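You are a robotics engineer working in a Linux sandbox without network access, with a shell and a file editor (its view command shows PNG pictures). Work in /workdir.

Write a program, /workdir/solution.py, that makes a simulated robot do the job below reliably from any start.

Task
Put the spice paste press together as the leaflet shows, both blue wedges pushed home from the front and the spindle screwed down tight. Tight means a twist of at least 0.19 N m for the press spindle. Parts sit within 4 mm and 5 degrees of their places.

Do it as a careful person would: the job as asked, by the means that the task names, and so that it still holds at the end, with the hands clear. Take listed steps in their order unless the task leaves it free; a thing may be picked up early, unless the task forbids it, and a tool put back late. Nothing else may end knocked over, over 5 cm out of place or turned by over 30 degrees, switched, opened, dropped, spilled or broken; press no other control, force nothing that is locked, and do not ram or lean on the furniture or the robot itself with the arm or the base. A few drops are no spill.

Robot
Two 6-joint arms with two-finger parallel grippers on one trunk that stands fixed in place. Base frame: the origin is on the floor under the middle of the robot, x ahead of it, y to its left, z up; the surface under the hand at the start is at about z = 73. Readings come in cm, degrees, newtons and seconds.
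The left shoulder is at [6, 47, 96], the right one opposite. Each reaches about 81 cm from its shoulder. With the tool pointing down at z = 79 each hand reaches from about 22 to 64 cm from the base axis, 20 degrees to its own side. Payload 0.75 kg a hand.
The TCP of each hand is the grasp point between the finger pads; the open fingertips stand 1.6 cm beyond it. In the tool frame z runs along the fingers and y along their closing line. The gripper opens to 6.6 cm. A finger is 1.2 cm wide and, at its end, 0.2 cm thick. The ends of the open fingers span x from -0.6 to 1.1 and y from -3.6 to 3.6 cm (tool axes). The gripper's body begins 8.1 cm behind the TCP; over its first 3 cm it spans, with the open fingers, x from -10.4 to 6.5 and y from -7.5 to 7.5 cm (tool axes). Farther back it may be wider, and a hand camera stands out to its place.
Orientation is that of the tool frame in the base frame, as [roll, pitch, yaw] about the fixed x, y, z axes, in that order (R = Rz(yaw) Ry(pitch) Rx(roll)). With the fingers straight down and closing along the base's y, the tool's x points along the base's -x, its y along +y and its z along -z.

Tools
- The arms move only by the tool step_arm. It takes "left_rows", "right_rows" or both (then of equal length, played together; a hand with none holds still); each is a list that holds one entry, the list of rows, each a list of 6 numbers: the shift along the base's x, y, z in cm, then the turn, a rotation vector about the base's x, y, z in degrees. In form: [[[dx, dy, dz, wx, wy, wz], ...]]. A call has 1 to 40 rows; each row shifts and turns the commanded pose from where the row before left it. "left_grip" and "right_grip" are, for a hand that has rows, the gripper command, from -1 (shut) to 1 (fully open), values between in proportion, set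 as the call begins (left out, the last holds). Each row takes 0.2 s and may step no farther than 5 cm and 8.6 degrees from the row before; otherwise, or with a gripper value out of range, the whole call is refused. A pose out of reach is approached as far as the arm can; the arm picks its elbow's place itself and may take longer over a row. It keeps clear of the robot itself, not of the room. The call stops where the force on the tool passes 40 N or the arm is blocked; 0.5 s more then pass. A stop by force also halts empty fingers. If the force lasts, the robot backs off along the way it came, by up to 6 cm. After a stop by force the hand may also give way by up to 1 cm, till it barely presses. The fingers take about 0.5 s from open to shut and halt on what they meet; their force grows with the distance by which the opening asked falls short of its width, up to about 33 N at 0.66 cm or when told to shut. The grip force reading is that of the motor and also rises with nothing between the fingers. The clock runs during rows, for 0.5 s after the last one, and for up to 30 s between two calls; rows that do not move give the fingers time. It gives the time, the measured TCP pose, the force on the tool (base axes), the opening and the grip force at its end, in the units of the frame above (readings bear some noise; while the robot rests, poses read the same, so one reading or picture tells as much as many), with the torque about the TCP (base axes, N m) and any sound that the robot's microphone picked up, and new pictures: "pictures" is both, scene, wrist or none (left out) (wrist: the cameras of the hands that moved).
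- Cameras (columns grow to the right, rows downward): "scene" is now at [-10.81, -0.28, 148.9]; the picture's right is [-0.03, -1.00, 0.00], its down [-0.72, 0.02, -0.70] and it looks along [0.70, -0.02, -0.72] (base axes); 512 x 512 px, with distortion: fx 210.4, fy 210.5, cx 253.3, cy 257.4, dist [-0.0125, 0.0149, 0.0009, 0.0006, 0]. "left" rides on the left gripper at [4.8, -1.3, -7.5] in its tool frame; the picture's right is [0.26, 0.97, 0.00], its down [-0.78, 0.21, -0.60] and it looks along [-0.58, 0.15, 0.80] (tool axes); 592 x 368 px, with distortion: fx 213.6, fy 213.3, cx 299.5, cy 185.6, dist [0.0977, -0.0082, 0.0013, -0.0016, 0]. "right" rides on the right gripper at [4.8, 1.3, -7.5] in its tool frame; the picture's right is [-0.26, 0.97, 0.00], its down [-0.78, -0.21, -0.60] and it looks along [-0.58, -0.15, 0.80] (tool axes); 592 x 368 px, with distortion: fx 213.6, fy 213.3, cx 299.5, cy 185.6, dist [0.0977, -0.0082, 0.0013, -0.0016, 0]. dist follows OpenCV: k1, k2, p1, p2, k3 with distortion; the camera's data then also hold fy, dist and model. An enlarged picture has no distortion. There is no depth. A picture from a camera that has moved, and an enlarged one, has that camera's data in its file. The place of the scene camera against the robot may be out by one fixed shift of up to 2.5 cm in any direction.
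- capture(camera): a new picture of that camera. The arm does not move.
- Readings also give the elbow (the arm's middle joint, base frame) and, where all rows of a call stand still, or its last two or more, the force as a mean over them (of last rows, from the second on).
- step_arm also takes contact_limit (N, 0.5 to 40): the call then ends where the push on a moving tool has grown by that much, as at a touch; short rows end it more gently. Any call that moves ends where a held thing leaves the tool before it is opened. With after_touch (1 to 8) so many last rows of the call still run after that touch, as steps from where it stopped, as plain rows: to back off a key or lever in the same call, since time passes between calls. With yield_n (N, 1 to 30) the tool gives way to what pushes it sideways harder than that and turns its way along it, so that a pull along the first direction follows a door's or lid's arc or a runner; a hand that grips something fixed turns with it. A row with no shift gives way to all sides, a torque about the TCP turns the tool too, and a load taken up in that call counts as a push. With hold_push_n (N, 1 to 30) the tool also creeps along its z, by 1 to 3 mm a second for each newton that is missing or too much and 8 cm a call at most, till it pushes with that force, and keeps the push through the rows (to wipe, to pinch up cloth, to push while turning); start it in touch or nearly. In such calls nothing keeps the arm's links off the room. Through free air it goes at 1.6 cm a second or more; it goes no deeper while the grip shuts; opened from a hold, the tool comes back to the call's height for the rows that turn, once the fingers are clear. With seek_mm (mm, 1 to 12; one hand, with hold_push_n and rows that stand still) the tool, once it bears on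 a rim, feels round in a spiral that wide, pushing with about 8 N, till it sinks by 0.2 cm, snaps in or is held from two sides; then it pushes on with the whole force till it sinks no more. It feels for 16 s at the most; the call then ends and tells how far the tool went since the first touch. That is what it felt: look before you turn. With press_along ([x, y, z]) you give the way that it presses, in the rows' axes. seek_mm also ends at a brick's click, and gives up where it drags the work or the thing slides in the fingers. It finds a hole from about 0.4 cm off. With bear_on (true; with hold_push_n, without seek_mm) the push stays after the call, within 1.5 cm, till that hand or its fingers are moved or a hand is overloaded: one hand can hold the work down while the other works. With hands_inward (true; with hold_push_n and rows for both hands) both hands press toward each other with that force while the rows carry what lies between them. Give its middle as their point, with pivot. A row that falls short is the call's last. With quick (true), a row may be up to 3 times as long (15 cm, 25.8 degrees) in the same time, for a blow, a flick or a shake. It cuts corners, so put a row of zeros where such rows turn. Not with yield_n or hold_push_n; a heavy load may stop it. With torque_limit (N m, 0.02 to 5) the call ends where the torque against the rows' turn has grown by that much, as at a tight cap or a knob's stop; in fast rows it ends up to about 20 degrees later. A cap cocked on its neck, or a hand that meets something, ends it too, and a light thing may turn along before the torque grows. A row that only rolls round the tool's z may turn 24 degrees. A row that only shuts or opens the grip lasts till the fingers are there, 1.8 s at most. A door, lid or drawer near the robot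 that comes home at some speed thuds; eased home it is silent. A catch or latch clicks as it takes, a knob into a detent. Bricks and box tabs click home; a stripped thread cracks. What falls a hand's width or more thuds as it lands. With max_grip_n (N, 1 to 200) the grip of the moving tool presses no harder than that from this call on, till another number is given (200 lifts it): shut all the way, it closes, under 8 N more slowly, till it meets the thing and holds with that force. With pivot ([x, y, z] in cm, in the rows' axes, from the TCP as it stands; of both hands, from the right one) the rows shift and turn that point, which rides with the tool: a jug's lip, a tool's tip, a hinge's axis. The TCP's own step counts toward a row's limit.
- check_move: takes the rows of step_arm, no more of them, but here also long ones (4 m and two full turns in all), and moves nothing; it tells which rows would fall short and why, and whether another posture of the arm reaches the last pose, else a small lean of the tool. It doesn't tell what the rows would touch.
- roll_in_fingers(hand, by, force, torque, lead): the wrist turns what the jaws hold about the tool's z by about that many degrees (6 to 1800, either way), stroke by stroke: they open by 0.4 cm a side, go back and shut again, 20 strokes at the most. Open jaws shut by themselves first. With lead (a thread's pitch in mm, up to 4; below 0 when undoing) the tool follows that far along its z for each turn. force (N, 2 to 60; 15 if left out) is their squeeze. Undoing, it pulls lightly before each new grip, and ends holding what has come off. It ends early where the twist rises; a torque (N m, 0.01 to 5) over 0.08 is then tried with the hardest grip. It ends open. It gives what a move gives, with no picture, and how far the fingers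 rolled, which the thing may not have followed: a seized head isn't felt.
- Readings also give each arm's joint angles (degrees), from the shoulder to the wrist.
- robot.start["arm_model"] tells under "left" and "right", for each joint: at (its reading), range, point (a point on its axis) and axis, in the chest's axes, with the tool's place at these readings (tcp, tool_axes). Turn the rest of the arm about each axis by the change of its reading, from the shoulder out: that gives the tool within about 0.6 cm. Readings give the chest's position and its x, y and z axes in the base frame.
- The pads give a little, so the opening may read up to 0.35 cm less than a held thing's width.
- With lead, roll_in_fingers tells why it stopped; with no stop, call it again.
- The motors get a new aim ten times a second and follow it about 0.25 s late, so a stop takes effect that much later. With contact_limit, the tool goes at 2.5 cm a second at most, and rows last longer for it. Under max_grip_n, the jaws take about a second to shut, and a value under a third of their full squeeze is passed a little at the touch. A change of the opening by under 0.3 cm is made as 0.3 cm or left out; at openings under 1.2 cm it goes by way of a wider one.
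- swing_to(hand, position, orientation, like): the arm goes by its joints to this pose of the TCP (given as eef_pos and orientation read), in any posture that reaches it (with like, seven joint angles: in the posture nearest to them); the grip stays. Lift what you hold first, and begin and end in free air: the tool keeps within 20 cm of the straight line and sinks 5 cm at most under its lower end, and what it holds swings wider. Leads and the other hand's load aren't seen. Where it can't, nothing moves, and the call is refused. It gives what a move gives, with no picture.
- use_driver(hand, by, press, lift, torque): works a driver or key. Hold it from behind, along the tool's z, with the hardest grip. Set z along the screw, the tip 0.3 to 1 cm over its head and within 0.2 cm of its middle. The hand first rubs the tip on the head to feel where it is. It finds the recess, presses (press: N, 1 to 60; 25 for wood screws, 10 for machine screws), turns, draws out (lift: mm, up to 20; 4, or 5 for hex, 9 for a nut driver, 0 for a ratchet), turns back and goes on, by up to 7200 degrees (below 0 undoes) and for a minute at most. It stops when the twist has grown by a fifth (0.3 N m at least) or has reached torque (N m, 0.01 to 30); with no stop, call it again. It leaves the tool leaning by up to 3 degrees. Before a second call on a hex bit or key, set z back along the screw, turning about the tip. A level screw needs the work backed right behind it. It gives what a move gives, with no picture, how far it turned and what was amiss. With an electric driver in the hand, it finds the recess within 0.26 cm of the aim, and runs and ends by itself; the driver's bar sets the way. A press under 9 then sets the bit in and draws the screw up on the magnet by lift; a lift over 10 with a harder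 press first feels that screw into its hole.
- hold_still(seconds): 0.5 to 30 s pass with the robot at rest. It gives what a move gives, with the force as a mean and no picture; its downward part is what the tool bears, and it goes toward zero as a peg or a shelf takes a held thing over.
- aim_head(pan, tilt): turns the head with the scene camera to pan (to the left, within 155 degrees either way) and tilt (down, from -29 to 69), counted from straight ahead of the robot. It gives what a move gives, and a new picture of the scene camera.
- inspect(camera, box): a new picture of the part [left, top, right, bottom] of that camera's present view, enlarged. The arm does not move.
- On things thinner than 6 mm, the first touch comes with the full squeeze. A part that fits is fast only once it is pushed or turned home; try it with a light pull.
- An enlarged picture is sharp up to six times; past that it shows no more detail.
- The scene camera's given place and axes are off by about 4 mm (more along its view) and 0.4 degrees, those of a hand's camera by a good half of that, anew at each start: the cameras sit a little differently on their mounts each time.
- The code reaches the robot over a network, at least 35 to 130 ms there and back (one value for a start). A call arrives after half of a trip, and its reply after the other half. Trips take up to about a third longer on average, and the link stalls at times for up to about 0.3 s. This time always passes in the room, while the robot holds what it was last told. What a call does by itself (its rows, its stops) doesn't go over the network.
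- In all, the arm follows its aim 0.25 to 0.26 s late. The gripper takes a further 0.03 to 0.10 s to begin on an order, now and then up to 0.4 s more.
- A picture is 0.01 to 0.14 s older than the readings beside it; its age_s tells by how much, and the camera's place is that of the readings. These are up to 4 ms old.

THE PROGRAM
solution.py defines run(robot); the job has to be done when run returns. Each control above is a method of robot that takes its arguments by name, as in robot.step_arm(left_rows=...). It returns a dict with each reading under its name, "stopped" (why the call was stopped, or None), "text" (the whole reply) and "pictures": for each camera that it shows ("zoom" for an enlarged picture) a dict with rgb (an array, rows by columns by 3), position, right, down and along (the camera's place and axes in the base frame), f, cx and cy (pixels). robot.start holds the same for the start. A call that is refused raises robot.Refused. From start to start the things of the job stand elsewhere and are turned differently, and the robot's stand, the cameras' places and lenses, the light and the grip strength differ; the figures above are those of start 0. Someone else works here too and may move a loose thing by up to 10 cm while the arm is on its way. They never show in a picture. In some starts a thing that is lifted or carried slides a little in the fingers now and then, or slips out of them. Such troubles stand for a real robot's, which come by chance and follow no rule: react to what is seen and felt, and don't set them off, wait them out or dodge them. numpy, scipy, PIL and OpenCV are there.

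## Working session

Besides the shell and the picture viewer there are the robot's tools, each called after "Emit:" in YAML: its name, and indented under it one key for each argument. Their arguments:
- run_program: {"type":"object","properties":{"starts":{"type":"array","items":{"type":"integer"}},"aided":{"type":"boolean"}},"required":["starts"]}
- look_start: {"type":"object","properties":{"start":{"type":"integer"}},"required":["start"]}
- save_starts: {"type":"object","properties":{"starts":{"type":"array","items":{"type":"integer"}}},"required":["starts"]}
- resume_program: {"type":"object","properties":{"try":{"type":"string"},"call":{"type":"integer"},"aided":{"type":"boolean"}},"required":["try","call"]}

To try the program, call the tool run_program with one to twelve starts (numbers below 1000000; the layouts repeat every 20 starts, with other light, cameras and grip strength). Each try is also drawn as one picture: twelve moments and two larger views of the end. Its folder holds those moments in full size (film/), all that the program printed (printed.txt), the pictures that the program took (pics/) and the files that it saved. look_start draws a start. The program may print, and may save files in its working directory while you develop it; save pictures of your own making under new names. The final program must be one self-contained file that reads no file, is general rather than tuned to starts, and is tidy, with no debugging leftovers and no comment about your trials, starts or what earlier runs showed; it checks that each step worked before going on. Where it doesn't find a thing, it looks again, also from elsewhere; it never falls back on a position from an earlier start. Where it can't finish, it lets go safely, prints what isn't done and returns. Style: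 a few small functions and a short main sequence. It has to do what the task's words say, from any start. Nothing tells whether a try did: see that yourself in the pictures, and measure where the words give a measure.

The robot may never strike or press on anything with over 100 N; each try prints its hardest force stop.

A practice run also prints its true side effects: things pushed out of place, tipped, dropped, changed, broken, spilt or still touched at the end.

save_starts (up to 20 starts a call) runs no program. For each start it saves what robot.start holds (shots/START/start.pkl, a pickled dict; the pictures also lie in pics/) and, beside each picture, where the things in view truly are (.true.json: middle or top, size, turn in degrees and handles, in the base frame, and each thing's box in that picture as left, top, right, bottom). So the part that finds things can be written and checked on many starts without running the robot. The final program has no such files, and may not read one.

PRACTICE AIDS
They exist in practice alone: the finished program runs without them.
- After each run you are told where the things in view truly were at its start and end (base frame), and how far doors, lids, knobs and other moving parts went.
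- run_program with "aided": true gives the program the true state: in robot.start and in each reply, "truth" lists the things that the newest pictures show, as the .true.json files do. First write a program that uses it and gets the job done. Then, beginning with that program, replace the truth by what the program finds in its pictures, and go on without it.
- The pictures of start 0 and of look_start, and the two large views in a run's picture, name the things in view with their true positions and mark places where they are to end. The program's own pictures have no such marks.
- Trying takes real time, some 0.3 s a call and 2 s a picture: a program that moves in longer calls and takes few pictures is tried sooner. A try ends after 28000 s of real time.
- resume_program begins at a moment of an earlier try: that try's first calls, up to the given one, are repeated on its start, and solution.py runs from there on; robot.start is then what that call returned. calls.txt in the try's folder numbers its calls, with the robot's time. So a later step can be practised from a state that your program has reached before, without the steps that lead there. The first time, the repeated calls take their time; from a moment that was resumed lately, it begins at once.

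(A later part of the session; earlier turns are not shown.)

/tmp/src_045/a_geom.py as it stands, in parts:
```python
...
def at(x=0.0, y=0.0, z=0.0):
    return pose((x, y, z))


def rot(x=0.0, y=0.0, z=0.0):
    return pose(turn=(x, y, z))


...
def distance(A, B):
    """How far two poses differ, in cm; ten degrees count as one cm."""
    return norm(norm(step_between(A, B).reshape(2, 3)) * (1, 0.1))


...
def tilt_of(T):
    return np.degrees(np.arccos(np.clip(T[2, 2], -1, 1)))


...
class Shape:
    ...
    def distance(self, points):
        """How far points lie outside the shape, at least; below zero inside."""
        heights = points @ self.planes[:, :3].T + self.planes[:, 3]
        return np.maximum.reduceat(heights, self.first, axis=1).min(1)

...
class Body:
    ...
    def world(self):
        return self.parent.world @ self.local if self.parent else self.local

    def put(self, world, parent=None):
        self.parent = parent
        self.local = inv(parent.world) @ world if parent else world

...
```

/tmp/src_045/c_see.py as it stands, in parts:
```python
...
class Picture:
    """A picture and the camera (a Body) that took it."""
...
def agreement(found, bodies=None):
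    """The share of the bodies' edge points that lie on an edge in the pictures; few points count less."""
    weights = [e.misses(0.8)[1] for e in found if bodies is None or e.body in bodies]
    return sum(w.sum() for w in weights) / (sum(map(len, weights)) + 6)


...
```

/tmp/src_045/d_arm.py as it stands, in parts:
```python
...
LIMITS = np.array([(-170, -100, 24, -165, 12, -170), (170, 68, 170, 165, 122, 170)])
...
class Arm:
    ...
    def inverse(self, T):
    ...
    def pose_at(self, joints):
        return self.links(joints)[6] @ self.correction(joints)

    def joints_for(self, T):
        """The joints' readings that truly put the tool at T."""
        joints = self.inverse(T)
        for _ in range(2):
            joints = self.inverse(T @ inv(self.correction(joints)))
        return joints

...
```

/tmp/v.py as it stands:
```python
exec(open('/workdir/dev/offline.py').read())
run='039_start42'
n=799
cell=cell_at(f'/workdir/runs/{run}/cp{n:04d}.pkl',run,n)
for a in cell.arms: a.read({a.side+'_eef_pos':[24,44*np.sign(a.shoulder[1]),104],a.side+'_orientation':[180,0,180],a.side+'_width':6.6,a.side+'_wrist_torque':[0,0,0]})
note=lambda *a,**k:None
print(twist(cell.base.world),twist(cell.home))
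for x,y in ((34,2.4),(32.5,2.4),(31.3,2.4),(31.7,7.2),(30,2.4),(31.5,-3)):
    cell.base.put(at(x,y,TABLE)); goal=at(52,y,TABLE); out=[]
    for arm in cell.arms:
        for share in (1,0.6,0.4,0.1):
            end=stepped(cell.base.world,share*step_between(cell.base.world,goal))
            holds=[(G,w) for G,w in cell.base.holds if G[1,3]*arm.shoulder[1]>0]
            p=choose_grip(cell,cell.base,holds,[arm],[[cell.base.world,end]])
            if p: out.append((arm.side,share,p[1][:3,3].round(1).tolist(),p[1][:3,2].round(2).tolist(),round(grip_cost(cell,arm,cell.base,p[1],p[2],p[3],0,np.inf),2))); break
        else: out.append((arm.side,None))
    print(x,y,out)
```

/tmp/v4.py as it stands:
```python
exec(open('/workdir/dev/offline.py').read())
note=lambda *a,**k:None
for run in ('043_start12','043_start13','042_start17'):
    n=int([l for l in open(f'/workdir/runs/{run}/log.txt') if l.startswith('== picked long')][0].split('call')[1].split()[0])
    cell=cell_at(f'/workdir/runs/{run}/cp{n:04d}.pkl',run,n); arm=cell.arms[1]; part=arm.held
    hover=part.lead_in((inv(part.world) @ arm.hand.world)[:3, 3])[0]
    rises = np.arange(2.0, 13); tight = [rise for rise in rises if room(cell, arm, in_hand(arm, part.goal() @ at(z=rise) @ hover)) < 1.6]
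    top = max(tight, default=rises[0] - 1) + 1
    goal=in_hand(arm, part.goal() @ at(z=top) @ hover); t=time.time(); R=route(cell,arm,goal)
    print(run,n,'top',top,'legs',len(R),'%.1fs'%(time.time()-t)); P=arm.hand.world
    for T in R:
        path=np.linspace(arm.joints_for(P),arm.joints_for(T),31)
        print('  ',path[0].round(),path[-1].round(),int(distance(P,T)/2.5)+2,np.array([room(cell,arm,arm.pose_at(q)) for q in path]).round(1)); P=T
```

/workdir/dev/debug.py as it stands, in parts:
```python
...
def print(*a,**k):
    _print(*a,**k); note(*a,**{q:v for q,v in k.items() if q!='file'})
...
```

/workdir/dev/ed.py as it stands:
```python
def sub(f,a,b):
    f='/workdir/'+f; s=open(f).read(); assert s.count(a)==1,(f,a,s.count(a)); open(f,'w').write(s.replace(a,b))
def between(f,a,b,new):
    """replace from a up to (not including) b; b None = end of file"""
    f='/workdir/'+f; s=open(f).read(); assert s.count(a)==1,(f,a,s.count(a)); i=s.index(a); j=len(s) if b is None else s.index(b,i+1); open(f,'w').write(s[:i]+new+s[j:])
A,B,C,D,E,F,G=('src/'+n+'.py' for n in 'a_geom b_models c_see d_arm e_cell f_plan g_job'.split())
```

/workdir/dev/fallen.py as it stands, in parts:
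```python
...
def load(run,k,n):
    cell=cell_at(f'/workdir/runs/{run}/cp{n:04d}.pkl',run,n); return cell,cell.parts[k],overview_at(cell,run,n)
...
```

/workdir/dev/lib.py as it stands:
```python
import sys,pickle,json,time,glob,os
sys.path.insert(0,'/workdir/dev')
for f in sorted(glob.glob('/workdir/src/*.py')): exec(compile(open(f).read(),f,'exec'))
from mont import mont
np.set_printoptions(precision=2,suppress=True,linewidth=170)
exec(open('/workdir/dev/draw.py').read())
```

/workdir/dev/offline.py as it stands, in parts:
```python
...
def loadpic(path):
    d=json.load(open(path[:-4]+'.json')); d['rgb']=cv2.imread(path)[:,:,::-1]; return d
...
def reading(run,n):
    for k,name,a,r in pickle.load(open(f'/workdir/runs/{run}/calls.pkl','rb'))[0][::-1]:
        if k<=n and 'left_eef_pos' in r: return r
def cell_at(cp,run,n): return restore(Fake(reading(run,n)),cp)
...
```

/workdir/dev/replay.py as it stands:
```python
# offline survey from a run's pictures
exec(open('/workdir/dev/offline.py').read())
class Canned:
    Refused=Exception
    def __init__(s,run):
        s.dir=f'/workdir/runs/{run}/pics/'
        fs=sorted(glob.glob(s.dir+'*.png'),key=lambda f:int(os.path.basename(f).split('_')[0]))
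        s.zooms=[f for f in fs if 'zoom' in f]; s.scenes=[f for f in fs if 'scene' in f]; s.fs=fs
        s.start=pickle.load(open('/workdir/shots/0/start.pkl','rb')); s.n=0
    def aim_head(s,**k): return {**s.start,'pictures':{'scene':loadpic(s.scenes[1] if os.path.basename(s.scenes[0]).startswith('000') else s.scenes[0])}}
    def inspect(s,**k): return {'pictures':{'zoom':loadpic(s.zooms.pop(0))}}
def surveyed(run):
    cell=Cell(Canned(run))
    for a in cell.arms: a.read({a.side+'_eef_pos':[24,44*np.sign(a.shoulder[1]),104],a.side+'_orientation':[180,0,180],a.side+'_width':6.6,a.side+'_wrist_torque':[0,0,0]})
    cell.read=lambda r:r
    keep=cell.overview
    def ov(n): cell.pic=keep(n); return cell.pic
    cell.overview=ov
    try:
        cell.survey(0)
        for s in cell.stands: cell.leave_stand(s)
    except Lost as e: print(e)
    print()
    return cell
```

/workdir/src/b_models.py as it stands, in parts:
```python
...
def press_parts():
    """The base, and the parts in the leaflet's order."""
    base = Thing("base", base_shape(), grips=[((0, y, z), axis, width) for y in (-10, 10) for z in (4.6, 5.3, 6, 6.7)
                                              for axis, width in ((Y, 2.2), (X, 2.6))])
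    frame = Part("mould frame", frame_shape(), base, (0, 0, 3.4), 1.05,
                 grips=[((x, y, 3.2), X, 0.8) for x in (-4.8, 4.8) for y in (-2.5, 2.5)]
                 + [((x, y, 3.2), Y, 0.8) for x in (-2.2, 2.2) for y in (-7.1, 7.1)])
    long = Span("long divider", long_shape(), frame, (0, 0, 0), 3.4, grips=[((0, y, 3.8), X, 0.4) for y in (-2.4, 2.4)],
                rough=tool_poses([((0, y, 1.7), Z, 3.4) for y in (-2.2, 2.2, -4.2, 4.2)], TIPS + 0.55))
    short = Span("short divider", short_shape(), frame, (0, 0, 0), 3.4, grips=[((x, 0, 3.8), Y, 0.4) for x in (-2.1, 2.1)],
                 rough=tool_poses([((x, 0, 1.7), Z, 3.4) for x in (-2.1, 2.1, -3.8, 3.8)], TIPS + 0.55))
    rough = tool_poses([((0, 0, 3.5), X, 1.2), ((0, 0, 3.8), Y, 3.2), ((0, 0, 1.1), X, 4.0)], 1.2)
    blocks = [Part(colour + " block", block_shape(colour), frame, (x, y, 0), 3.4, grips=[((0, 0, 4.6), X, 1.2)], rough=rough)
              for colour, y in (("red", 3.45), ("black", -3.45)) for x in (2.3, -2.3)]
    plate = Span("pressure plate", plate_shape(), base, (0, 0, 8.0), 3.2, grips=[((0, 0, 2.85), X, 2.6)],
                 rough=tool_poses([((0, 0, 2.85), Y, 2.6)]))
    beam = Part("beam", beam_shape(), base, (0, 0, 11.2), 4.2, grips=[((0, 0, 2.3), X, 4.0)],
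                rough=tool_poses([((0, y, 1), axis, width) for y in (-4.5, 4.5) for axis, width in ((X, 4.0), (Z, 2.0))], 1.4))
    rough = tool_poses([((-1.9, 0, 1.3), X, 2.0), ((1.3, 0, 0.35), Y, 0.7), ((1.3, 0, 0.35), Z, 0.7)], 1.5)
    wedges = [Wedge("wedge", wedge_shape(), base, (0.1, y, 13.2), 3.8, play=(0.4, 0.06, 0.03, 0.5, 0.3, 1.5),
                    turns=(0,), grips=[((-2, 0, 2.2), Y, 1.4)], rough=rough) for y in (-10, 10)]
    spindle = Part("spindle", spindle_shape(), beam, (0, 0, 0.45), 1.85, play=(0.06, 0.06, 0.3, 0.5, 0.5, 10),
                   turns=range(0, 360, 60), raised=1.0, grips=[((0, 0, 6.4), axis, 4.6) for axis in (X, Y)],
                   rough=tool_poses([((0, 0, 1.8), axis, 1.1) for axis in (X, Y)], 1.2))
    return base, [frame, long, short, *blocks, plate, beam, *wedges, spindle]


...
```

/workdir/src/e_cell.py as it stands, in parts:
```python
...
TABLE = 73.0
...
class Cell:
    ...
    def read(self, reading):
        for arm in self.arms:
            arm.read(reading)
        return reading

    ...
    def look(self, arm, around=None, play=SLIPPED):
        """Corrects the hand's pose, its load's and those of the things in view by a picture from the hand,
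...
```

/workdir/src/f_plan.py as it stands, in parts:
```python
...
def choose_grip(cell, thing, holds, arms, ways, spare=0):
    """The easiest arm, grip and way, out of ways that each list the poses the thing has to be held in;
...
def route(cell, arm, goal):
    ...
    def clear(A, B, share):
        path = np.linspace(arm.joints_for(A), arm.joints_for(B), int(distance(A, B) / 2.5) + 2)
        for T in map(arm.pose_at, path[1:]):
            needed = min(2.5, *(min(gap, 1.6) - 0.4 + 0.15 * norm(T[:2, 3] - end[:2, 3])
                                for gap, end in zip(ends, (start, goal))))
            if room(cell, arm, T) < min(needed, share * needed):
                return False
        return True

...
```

```bash
cd /workdir; cat > /tmp/e.py <<'E'
exec(open('/workdir/dev/ed.py').read())
sub(F,'''        path = np.linspace(arm.joints_for(A), arm.joints_for(B), int(distance(A, B) / 2.5) + 2)
        for T in map(arm.pose_at, path[1:]):''','''        first, last = arm.joints_for(A), arm.joints_for(B)
        path = np.linspace(first, last, int(max(distance(A, B) / 2.5, abs(last - first).max() / 10)) + 2)
        for T in map(arm.pose_at, path[1:]):''')
sub(B,'for z in (4.6, 5.3, 6, 6.7)','for z in (4.6, 5, 5.3, 6, 6.7)')
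E
python3 /tmp/e.py; python3 /tmp/v4.py | cut -c1-260; cat > /tmp/v5.py <<'E'
exec(open('/tmp/v.py').read().split('for x,y in')[0])
for a in cell.arms: a.errors=a.errors*0
for lim in (170,173):
  LIMITS[0,5],LIMITS[1,5]=-lim,lim
  for y in (-3.5,2.4,7.5):
    row=[]
    for x in (29,30,31,32,33):
      ok=''
      for yaw in (-4,0,4):
        cell.base.put(at(x,y,TABLE)@rot(z=yaw)); end=at(45,y,TABLE); good=True
        for arm in cell.arms:
            holds=[(G,w) for G,w in cell.base.holds if G[1,3]*arm.shoulder[1]>0 and 55<180-tilt_of(G)<72]
            good=good and bool(choose_grip(cell,cell.base,holds,[arm],[[cell.base.world,end]]))
        ok+='#' if good else '.'
      row.append(f'{x}:{ok}')
    print(lim,y,*row)
E
python3 /tmp/v5.py
```

```text
043_start12 193 top 2.0 legs 3 0.4s
   [  38.   35.   76.   50.   51. -168.] [  35.   27.   73.   45.   60. -161.] 5 [3. 3. 3. 3. 3. 3. 3. 3. 3. 3. 3. 3. 3. 3. 3. 3. 3. 3. 3. 3. 3. 3. 3. 3. 3. 3. 3. 3. 3. 3. 3.]
   [  35.   27.   73.   45.   60. -161.] [ 57.  42.  41.   2.  98. 148.] 7 [3.  3.  3.  3.  3.  3.  3.  3.  3.  3.  3.  2.4 2.4 2.5 2.7 3.  3.  3.  3.  3.  3.  3.  3.  3.  3.  3.  3.  3.  3.  3.  3. ]
   [ 57.  42.  41.   2.  98. 148.] [ 57.  44.  60.   2.  77. 147.] 6 [3.  3.  3.  3.  3.  3.  3.  2.8 2.6 2.5 2.4 2.2 1.9 1.8 1.6 1.6 1.6 1.6 1.6 1.6 1.6 1.6 1.7 1.5 1.5 1.5 1.6 1.6 1.6 1.7 1.7]
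043_start13 271 top 2.0 legs 3 0.4s
   [  39.   32.   83.   52.   45. -168.] [  37.   23.   81.   46.   54. -160.] 5 [3. 3. 3. 3. 3. 3. 3. 3. 3. 3. 3. 3. 3. 3. 3. 3. 3. 3. 3. 3. 3. 3. 3. 3. 3. 3. 3. 3. 3. 3. 3.]
   [  37.   23.   81.   46.   54. -160.] [ 59.  35.  54.   2.  89. 152.] 7 [3.  3.  3.  3.  3.  3.  3.  3.  3.  3.  3.  2.4 2.1 2.2 2.5 3.  3.  3.  3.  3.  3.  3.  3.  3.  3.  3.  3.  3.  3.  3.  3. ]
   [ 59.  35.  54.   2.  89. 152.] [ 59.  40.  69.   2.  69. 152.] 6 [3.  3.  3.  3.  3.  3.  3.  2.8 2.6 2.5 2.4 2.1 1.9 1.8 1.7 1.7 1.6 1.6 1.6 1.7 1.6 1.6 1.7 1.5 1.5 1.5 1.6 1.6 1.6 1.6 1.7]
042_start17 184 top 2.0 legs 3 0.4s
   [  42.   35.   78.   48.   44. -166.] [  39.   26.   77.   42.   53. -159.] 5 [3. 3. 3. 3. 3. 3. 3. 3. 3. 3. 3. 3. 3. 3. 3. 3. 3. 3. 3. 3. 3. 3. 3. 3. 3. 3. 3. 3. 3. 3. 3.]
   [  39.   26.   77.   42.   53. -159.] [ 60.  44.  38.  -0.  95. 151.] 7 [3.  3.  3.  3.  3.  3.  3.  3.  3.  3.  3.  2.3 2.1 2.3 2.5 3.  3.  3.  3.  3.  3.  3.  3.  3.  3.  3.  3.  3.  3.  3.  3. ]
   [ 60.  44.  38.  -0.  95. 151.] [ 60.  46.  57.  -0.  74. 150.] 6 [3.  3.  3.  3.  3.  3.  3.  2.8 2.7 2.6 2.5 2.2 1.8 1.7 1.6 1.6 1.5 1.6 1.6 1.6 1.6 1.6 1.6 1.5 1.4 1.5 1.5 1.5 1.6 1.6 1.7]
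[33.54  2.43 73.    0.   -0.   -0.6 ] [51.61  1.67 73.    0.   -0.   -0.14]
170 -3.5 29:... 30:... 31:.#. 32:.## 33:###
170 2.4 29:... 30:... 31:.#. 32:##. 33:###
170 7.5 29:... 30:... 31:... 32:#.. 33:##.
173 -3.5 29:... 30:.#. 31:.#. 32:### 33:###
173 2.4 29:... 30:.#. 31:.#. 32:### 33:###
173 7.5 29:... 30:... 31:.#. 32:##. 33:###
```

```bash
cd /workdir; cat > /tmp/v6.py <<'E'
exec(open('/workdir/dev/offline.py').read())
note=lambda *a,**k:None
Cell.log=lambda *a:None
rows=[]
for run in sorted(os.path.basename(r) for r in glob.glob('/workdir/runs/04[01]_*')):
    cps=sorted(glob.glob(f'/workdir/runs/{run}/cp*.pkl')); n=int(cps[0][-8:-4])
    if n>25: continue
    cell=cell_at(cps[0],run,n); calls=pickle.load(open(f'/workdir/runs/{run}/calls.pkl','rb'))[0]
    tr=[r['truth'] for k,_,_,r in calls if k<=n and r.get('truth')]; tr=[t for x in tr for t in (x['things'] if isinstance(x,dict) else x) if 'base' in t['name']]
    if not tr: continue
    true=cell.base.world[:2,3]-tr[0]['centre'][:2]; est=[]; est2=[]; ag=[]
    for arm in cell.arms:
        f=sorted(glob.glob(f'/workdir/runs/{run}/pics/*_{arm.side}.png'),key=lambda f:int(os.path.basename(f).split('_')[0]))[1]
        cell.from_hand=lambda a:Picture(loadpic(f),a.camera)
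        try: _,found=cell.look(arm); ag.append(round(agreement(found),2))
        except Lost as e: ag.append('LOST')
        T=at(34,2.5,85)@rot(y=180); est.append((arm.pose_at(arm.inverse(T))-T)[:2,3]); est2.append(arm.errors[12:14])
    print(run,'true',true,'reach',np.mean(est,0),'shift',np.mean(est2,0),ag); rows.append(np.r_[true,np.mean(est,0),np.mean(est2,0)])
R=np.array(rows); print(R[:,:2].std(0),(R[:,:2]-R[:,2:4]).mean(0),(R[:,:2]-R[:,2:4]).std(0),(R[:,:2]-R[:,4:6]).mean(0),(R[:,:2]-R[:,4:6]).std(0))
E
python3 /tmp/v6.py
```

```text
Traceback (most recent call last):
  File "/tmp/v6.py", line 19, in <module>
    R=np.array(rows); print(R[:,:2].std(0),(R[:,:2]-R[:,2:4]).mean(0),(R[:,:2]-R[:,2:4]).std(0),(R[:,:2]-R[:,4:6]).mean(0),(R[:,:2]-R[:,4:6]).std(0))
                            ~^^^^^^
IndexError: too many indices for array: array is 1-dimensional, but 2 were indexed
```

```bash
cd /workdir; ls runs/041_start3/cp* | head -2; ls runs/040_start13/cp* | head -2; ls runs/041_start3/pics | head -14; head -20 runs/041_start3/calls.txt | paste - - - -; python3 -c "
import pickle
c=pickle.load(open('runs/041_start3/calls.pkl','rb'))[0]
for k,n,a,r in c[:16]: print(k,n,str(r.get('truth'))[:90])"
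```

```text
runs/041_start3/cp0075.pkl
runs/041_start3/cp0108.pkl
runs/040_start13/cp0071.pkl
runs/040_start13/cp0103.pkl
000_left.json
000_left.png
000_right.json
000_right.png
000_scene.json
000_scene.png
004_left.json
004_left.png
005_right.json
005_right.png
006_scene.json
006_scene.png
007_zoom.json
007_zoom.png
1 3.1 s step_arm	2 6.4 s step_arm	3 6.4 s capture	4 6.5 s capture
5 7.7 s aim_head	6 7.8 s inspect	7 7.8 s inspect	8 7.9 s inspect
9 37.5 s step_arm	10 43.3 s step_arm	11 44.9 s step_arm	12 44.9 s capture
13 48.4 s step_arm	14 48.4 s capture	15 50.6 s step_arm	16 51.9 s step_arm
17 53.1 s step_arm	18 53.1 s capture	19 54.3 s step_arm	20 60.7 s step_arm
1 step_arm [{'name': 'paste press base', 'centre': [52.0, 7.0, 80.7], 'size': [24.0, 14.0, 15.4], 'ya
2 step_arm [{'name': 'paste press base', 'centre': [52.0, 7.0, 80.7], 'size': [24.0, 14.0, 15.4], 'ya
3 capture [{'name': 'paste press base', 'centre': [52.0, 7.0, 80.7], 'size': [24.0, 14.0, 15.4], 'ya
4 capture [{'name': 'paste press base', 'centre': [52.0, 7.0, 80.7], 'size': [24.0, 14.0, 15.4], 'ya
5 aim_head [{'name': 'paste press base', 'centre': [52.0, 7.0, 80.7], 'size': [24.0, 14.0, 15.4], 'ya
6 inspect [{'name': 'paste press base', 'centre': [52.0, 7.0, 80.7], 'size': [24.0, 14.0, 15.4], 'ya
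7 inspect [{'name': 'paste press base', 'centre': [52.0, 7.0, 80.7], 'size': [24.0, 14.0, 15.4], 'ya
8 inspect [{'name': 'paste press base', 'centre': [52.0, 7.0, 80.7], 'size': [24.0, 14.0, 15.4], 'ya
9 step_arm [{'name': 'paste press base', 'centre': [52.0, 7.0, 80.7], 'size': [24.0, 14.0, 15.4], 'ya
10 step_arm [{'name': 'paste press base', 'centre': [52.0, 7.0, 80.7], 'size': [24.0, 14.0, 15.4], 'ya
11 step_arm [{'name': 'paste press base', 'centre': [52.0, 7.0, 80.7], 'size': [24.0, 14.0, 15.4], 'ya
12 capture [{'name': 'paste press base', 'centre': [52.0, 7.0, 80.7], 'size': [24.0, 14.0, 15.4], 'ya
13 step_arm [{'name': 'paste press base', 'centre': [52.0, 7.0, 80.7], 'size': [24.0, 14.0, 15.4], 'ya
14 capture [{'name': 'paste press base', 'centre': [52.0, 7.0, 80.7], 'size': [24.0, 14.0, 15.4], 'ya
15 step_arm [{'name': 'paste press base', 'centre': [52.0, 7.0, 80.7], 'size': [24.0, 14.0, 15.4], 'ya
16 step_arm [{'name': 'paste press base', 'centre': [52.0, 7.0, 80.7], 'size': [24.0, 14.0, 15.4], 'ya
```

```bash
cd /workdir; cat > /tmp/v6.py <<'E'
exec(open('/workdir/dev/replay.py').read())
note=lambda *a,**k:None
Cell.log=lambda *a:None
for run in sys.argv[1:]:
    calls=pickle.load(open(f'/workdir/runs/{run}/calls.pkl','rb'))[0]
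    cell=surveyed(run)
    cp=pickle.load(open(sorted(glob.glob(f'/workdir/runs/{run}/cp*.pkl'))[0],'rb'))
    k0=[k for k,n,a,r in calls if n=='aim_head'][0]; rd=reading(run,k0)
    st={**rd,**cp['start']}; 
    tr=[t for t in calls[0][3]['truth'] if 'base' in t['name']]
    true=cell.base.world[:2,3]-tr[0]['centre'][:2]; est=[]; est2=[]; ag=[]
    for i,arm in enumerate(cell.arms):
        arm.shoulder=np.add(rd['chest position'],cp['start']['arm_model'][arm.side]['point'][1]); arm.read(rd); arm.learnt_at=arm.joints; arm.camera.local=cp['poses'][-4+3*i][0]
    for arm in cell.arms:
        f=sorted(glob.glob(f'/workdir/runs/{run}/pics/*_{arm.side}.png'),key=lambda f:int(os.path.basename(f).split('_')[0]))[1]
        cell.from_hand=lambda a:Picture(loadpic(f),a.camera)
        try: _,found=cell.look(arm); ag.append(round(float(agreement(found)),2))
        except Lost as e: ag.append('LOST')
        T=at(34,2.5,85)@rot(y=180); est.append((arm.pose_at(arm.inverse(T))-T)[:2,3]); est2.append(arm.errors[12:14])
    late=np.mean([a[0][12:14] for a in cp['arms']],0)
    print('R',run,'true',true,'reach',np.mean(est,0),'shift',np.mean(est2,0),'late',late,ag,flush=True)
E
(OMP_NUM_THREADS=1 python3 /tmp/v6.py 041_start{0,1,2,3,4,5} > /tmp/o1.txt 2>&1 &) ; OMP_NUM_THREADS=1 python3 /tmp/v6.py 041_start{6,7,8,9} 040_start1{0,1} > /tmp/o2.txt 2>&1; sleep 20; grep -h "^R\|Error" /tmp/o1.txt /tmp/o2.txt
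```

```text
R 041_start0 true [ 1.72 -0.78] reach [-1.06 -1.71] shift [-1.49 -1.74] late [ 0.83 -0.01] [0.67, 0.52]
R 041_start1 true [-1.22 -0.14] reach [-1.24 -0.39] shift [-0.93 -0.39] late [-0.73 -0.25] [0.7, 0.75]
R 041_start2 true [-0.48  0.02] reach [-0.    0.28] shift [-0.65  0.17] late [-1.14  0.15] [0.71, 0.73]
R 041_start3 true [0.95 0.49] reach [1.04 0.16] shift [0.64 0.24] late [0.1  0.29] [0.72, 0.73]
R 041_start4 true [ 0.19 -0.68] reach [ 0.23 -0.63] shift [ 0.01 -0.55] late [-0.13 -0.81] [0.73, 0.75]
R 041_start5 true [ 0.38 -1.07] reach [ 0.42 -0.34] shift [ 0.15 -1.04] late [ 0.17 -0.94] [0.67, 0.75]
R 041_start6 true [ 0.37 -0.69] reach [ 0.2  -0.58] shift [-0.02 -0.49] late [-0.38 -0.84] [0.75, 0.73]
R 041_start7 true [ 1.14 -0.31] reach [ 0.47 -0.29] shift [ 0.59 -0.52] late [ 1.01 -0.58] [0.62, 0.7]
R 041_start8 true [-0.23 -0.92] reach [-0.96 -0.85] shift [-0.21 -0.92] late [-0.19 -0.87] [0.65, 0.74]
R 041_start9 true [-0.1   0.68] reach [-1.12  0.92] shift [-0.5   0.67] late [-0.72  0.7 ] [0.68, 0.74]
R 040_start10 true [-1.14  0.52] reach [-1.79  1.41] shift [-0.8   0.24] late [-1.08  0.01] [0.73, 0.71]
R 040_start11 true [-0.81  0.63] reach [-0.61  0.53] shift [-0.76  0.52] late [-0.49  0.45] [0.62, 0.74]
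```

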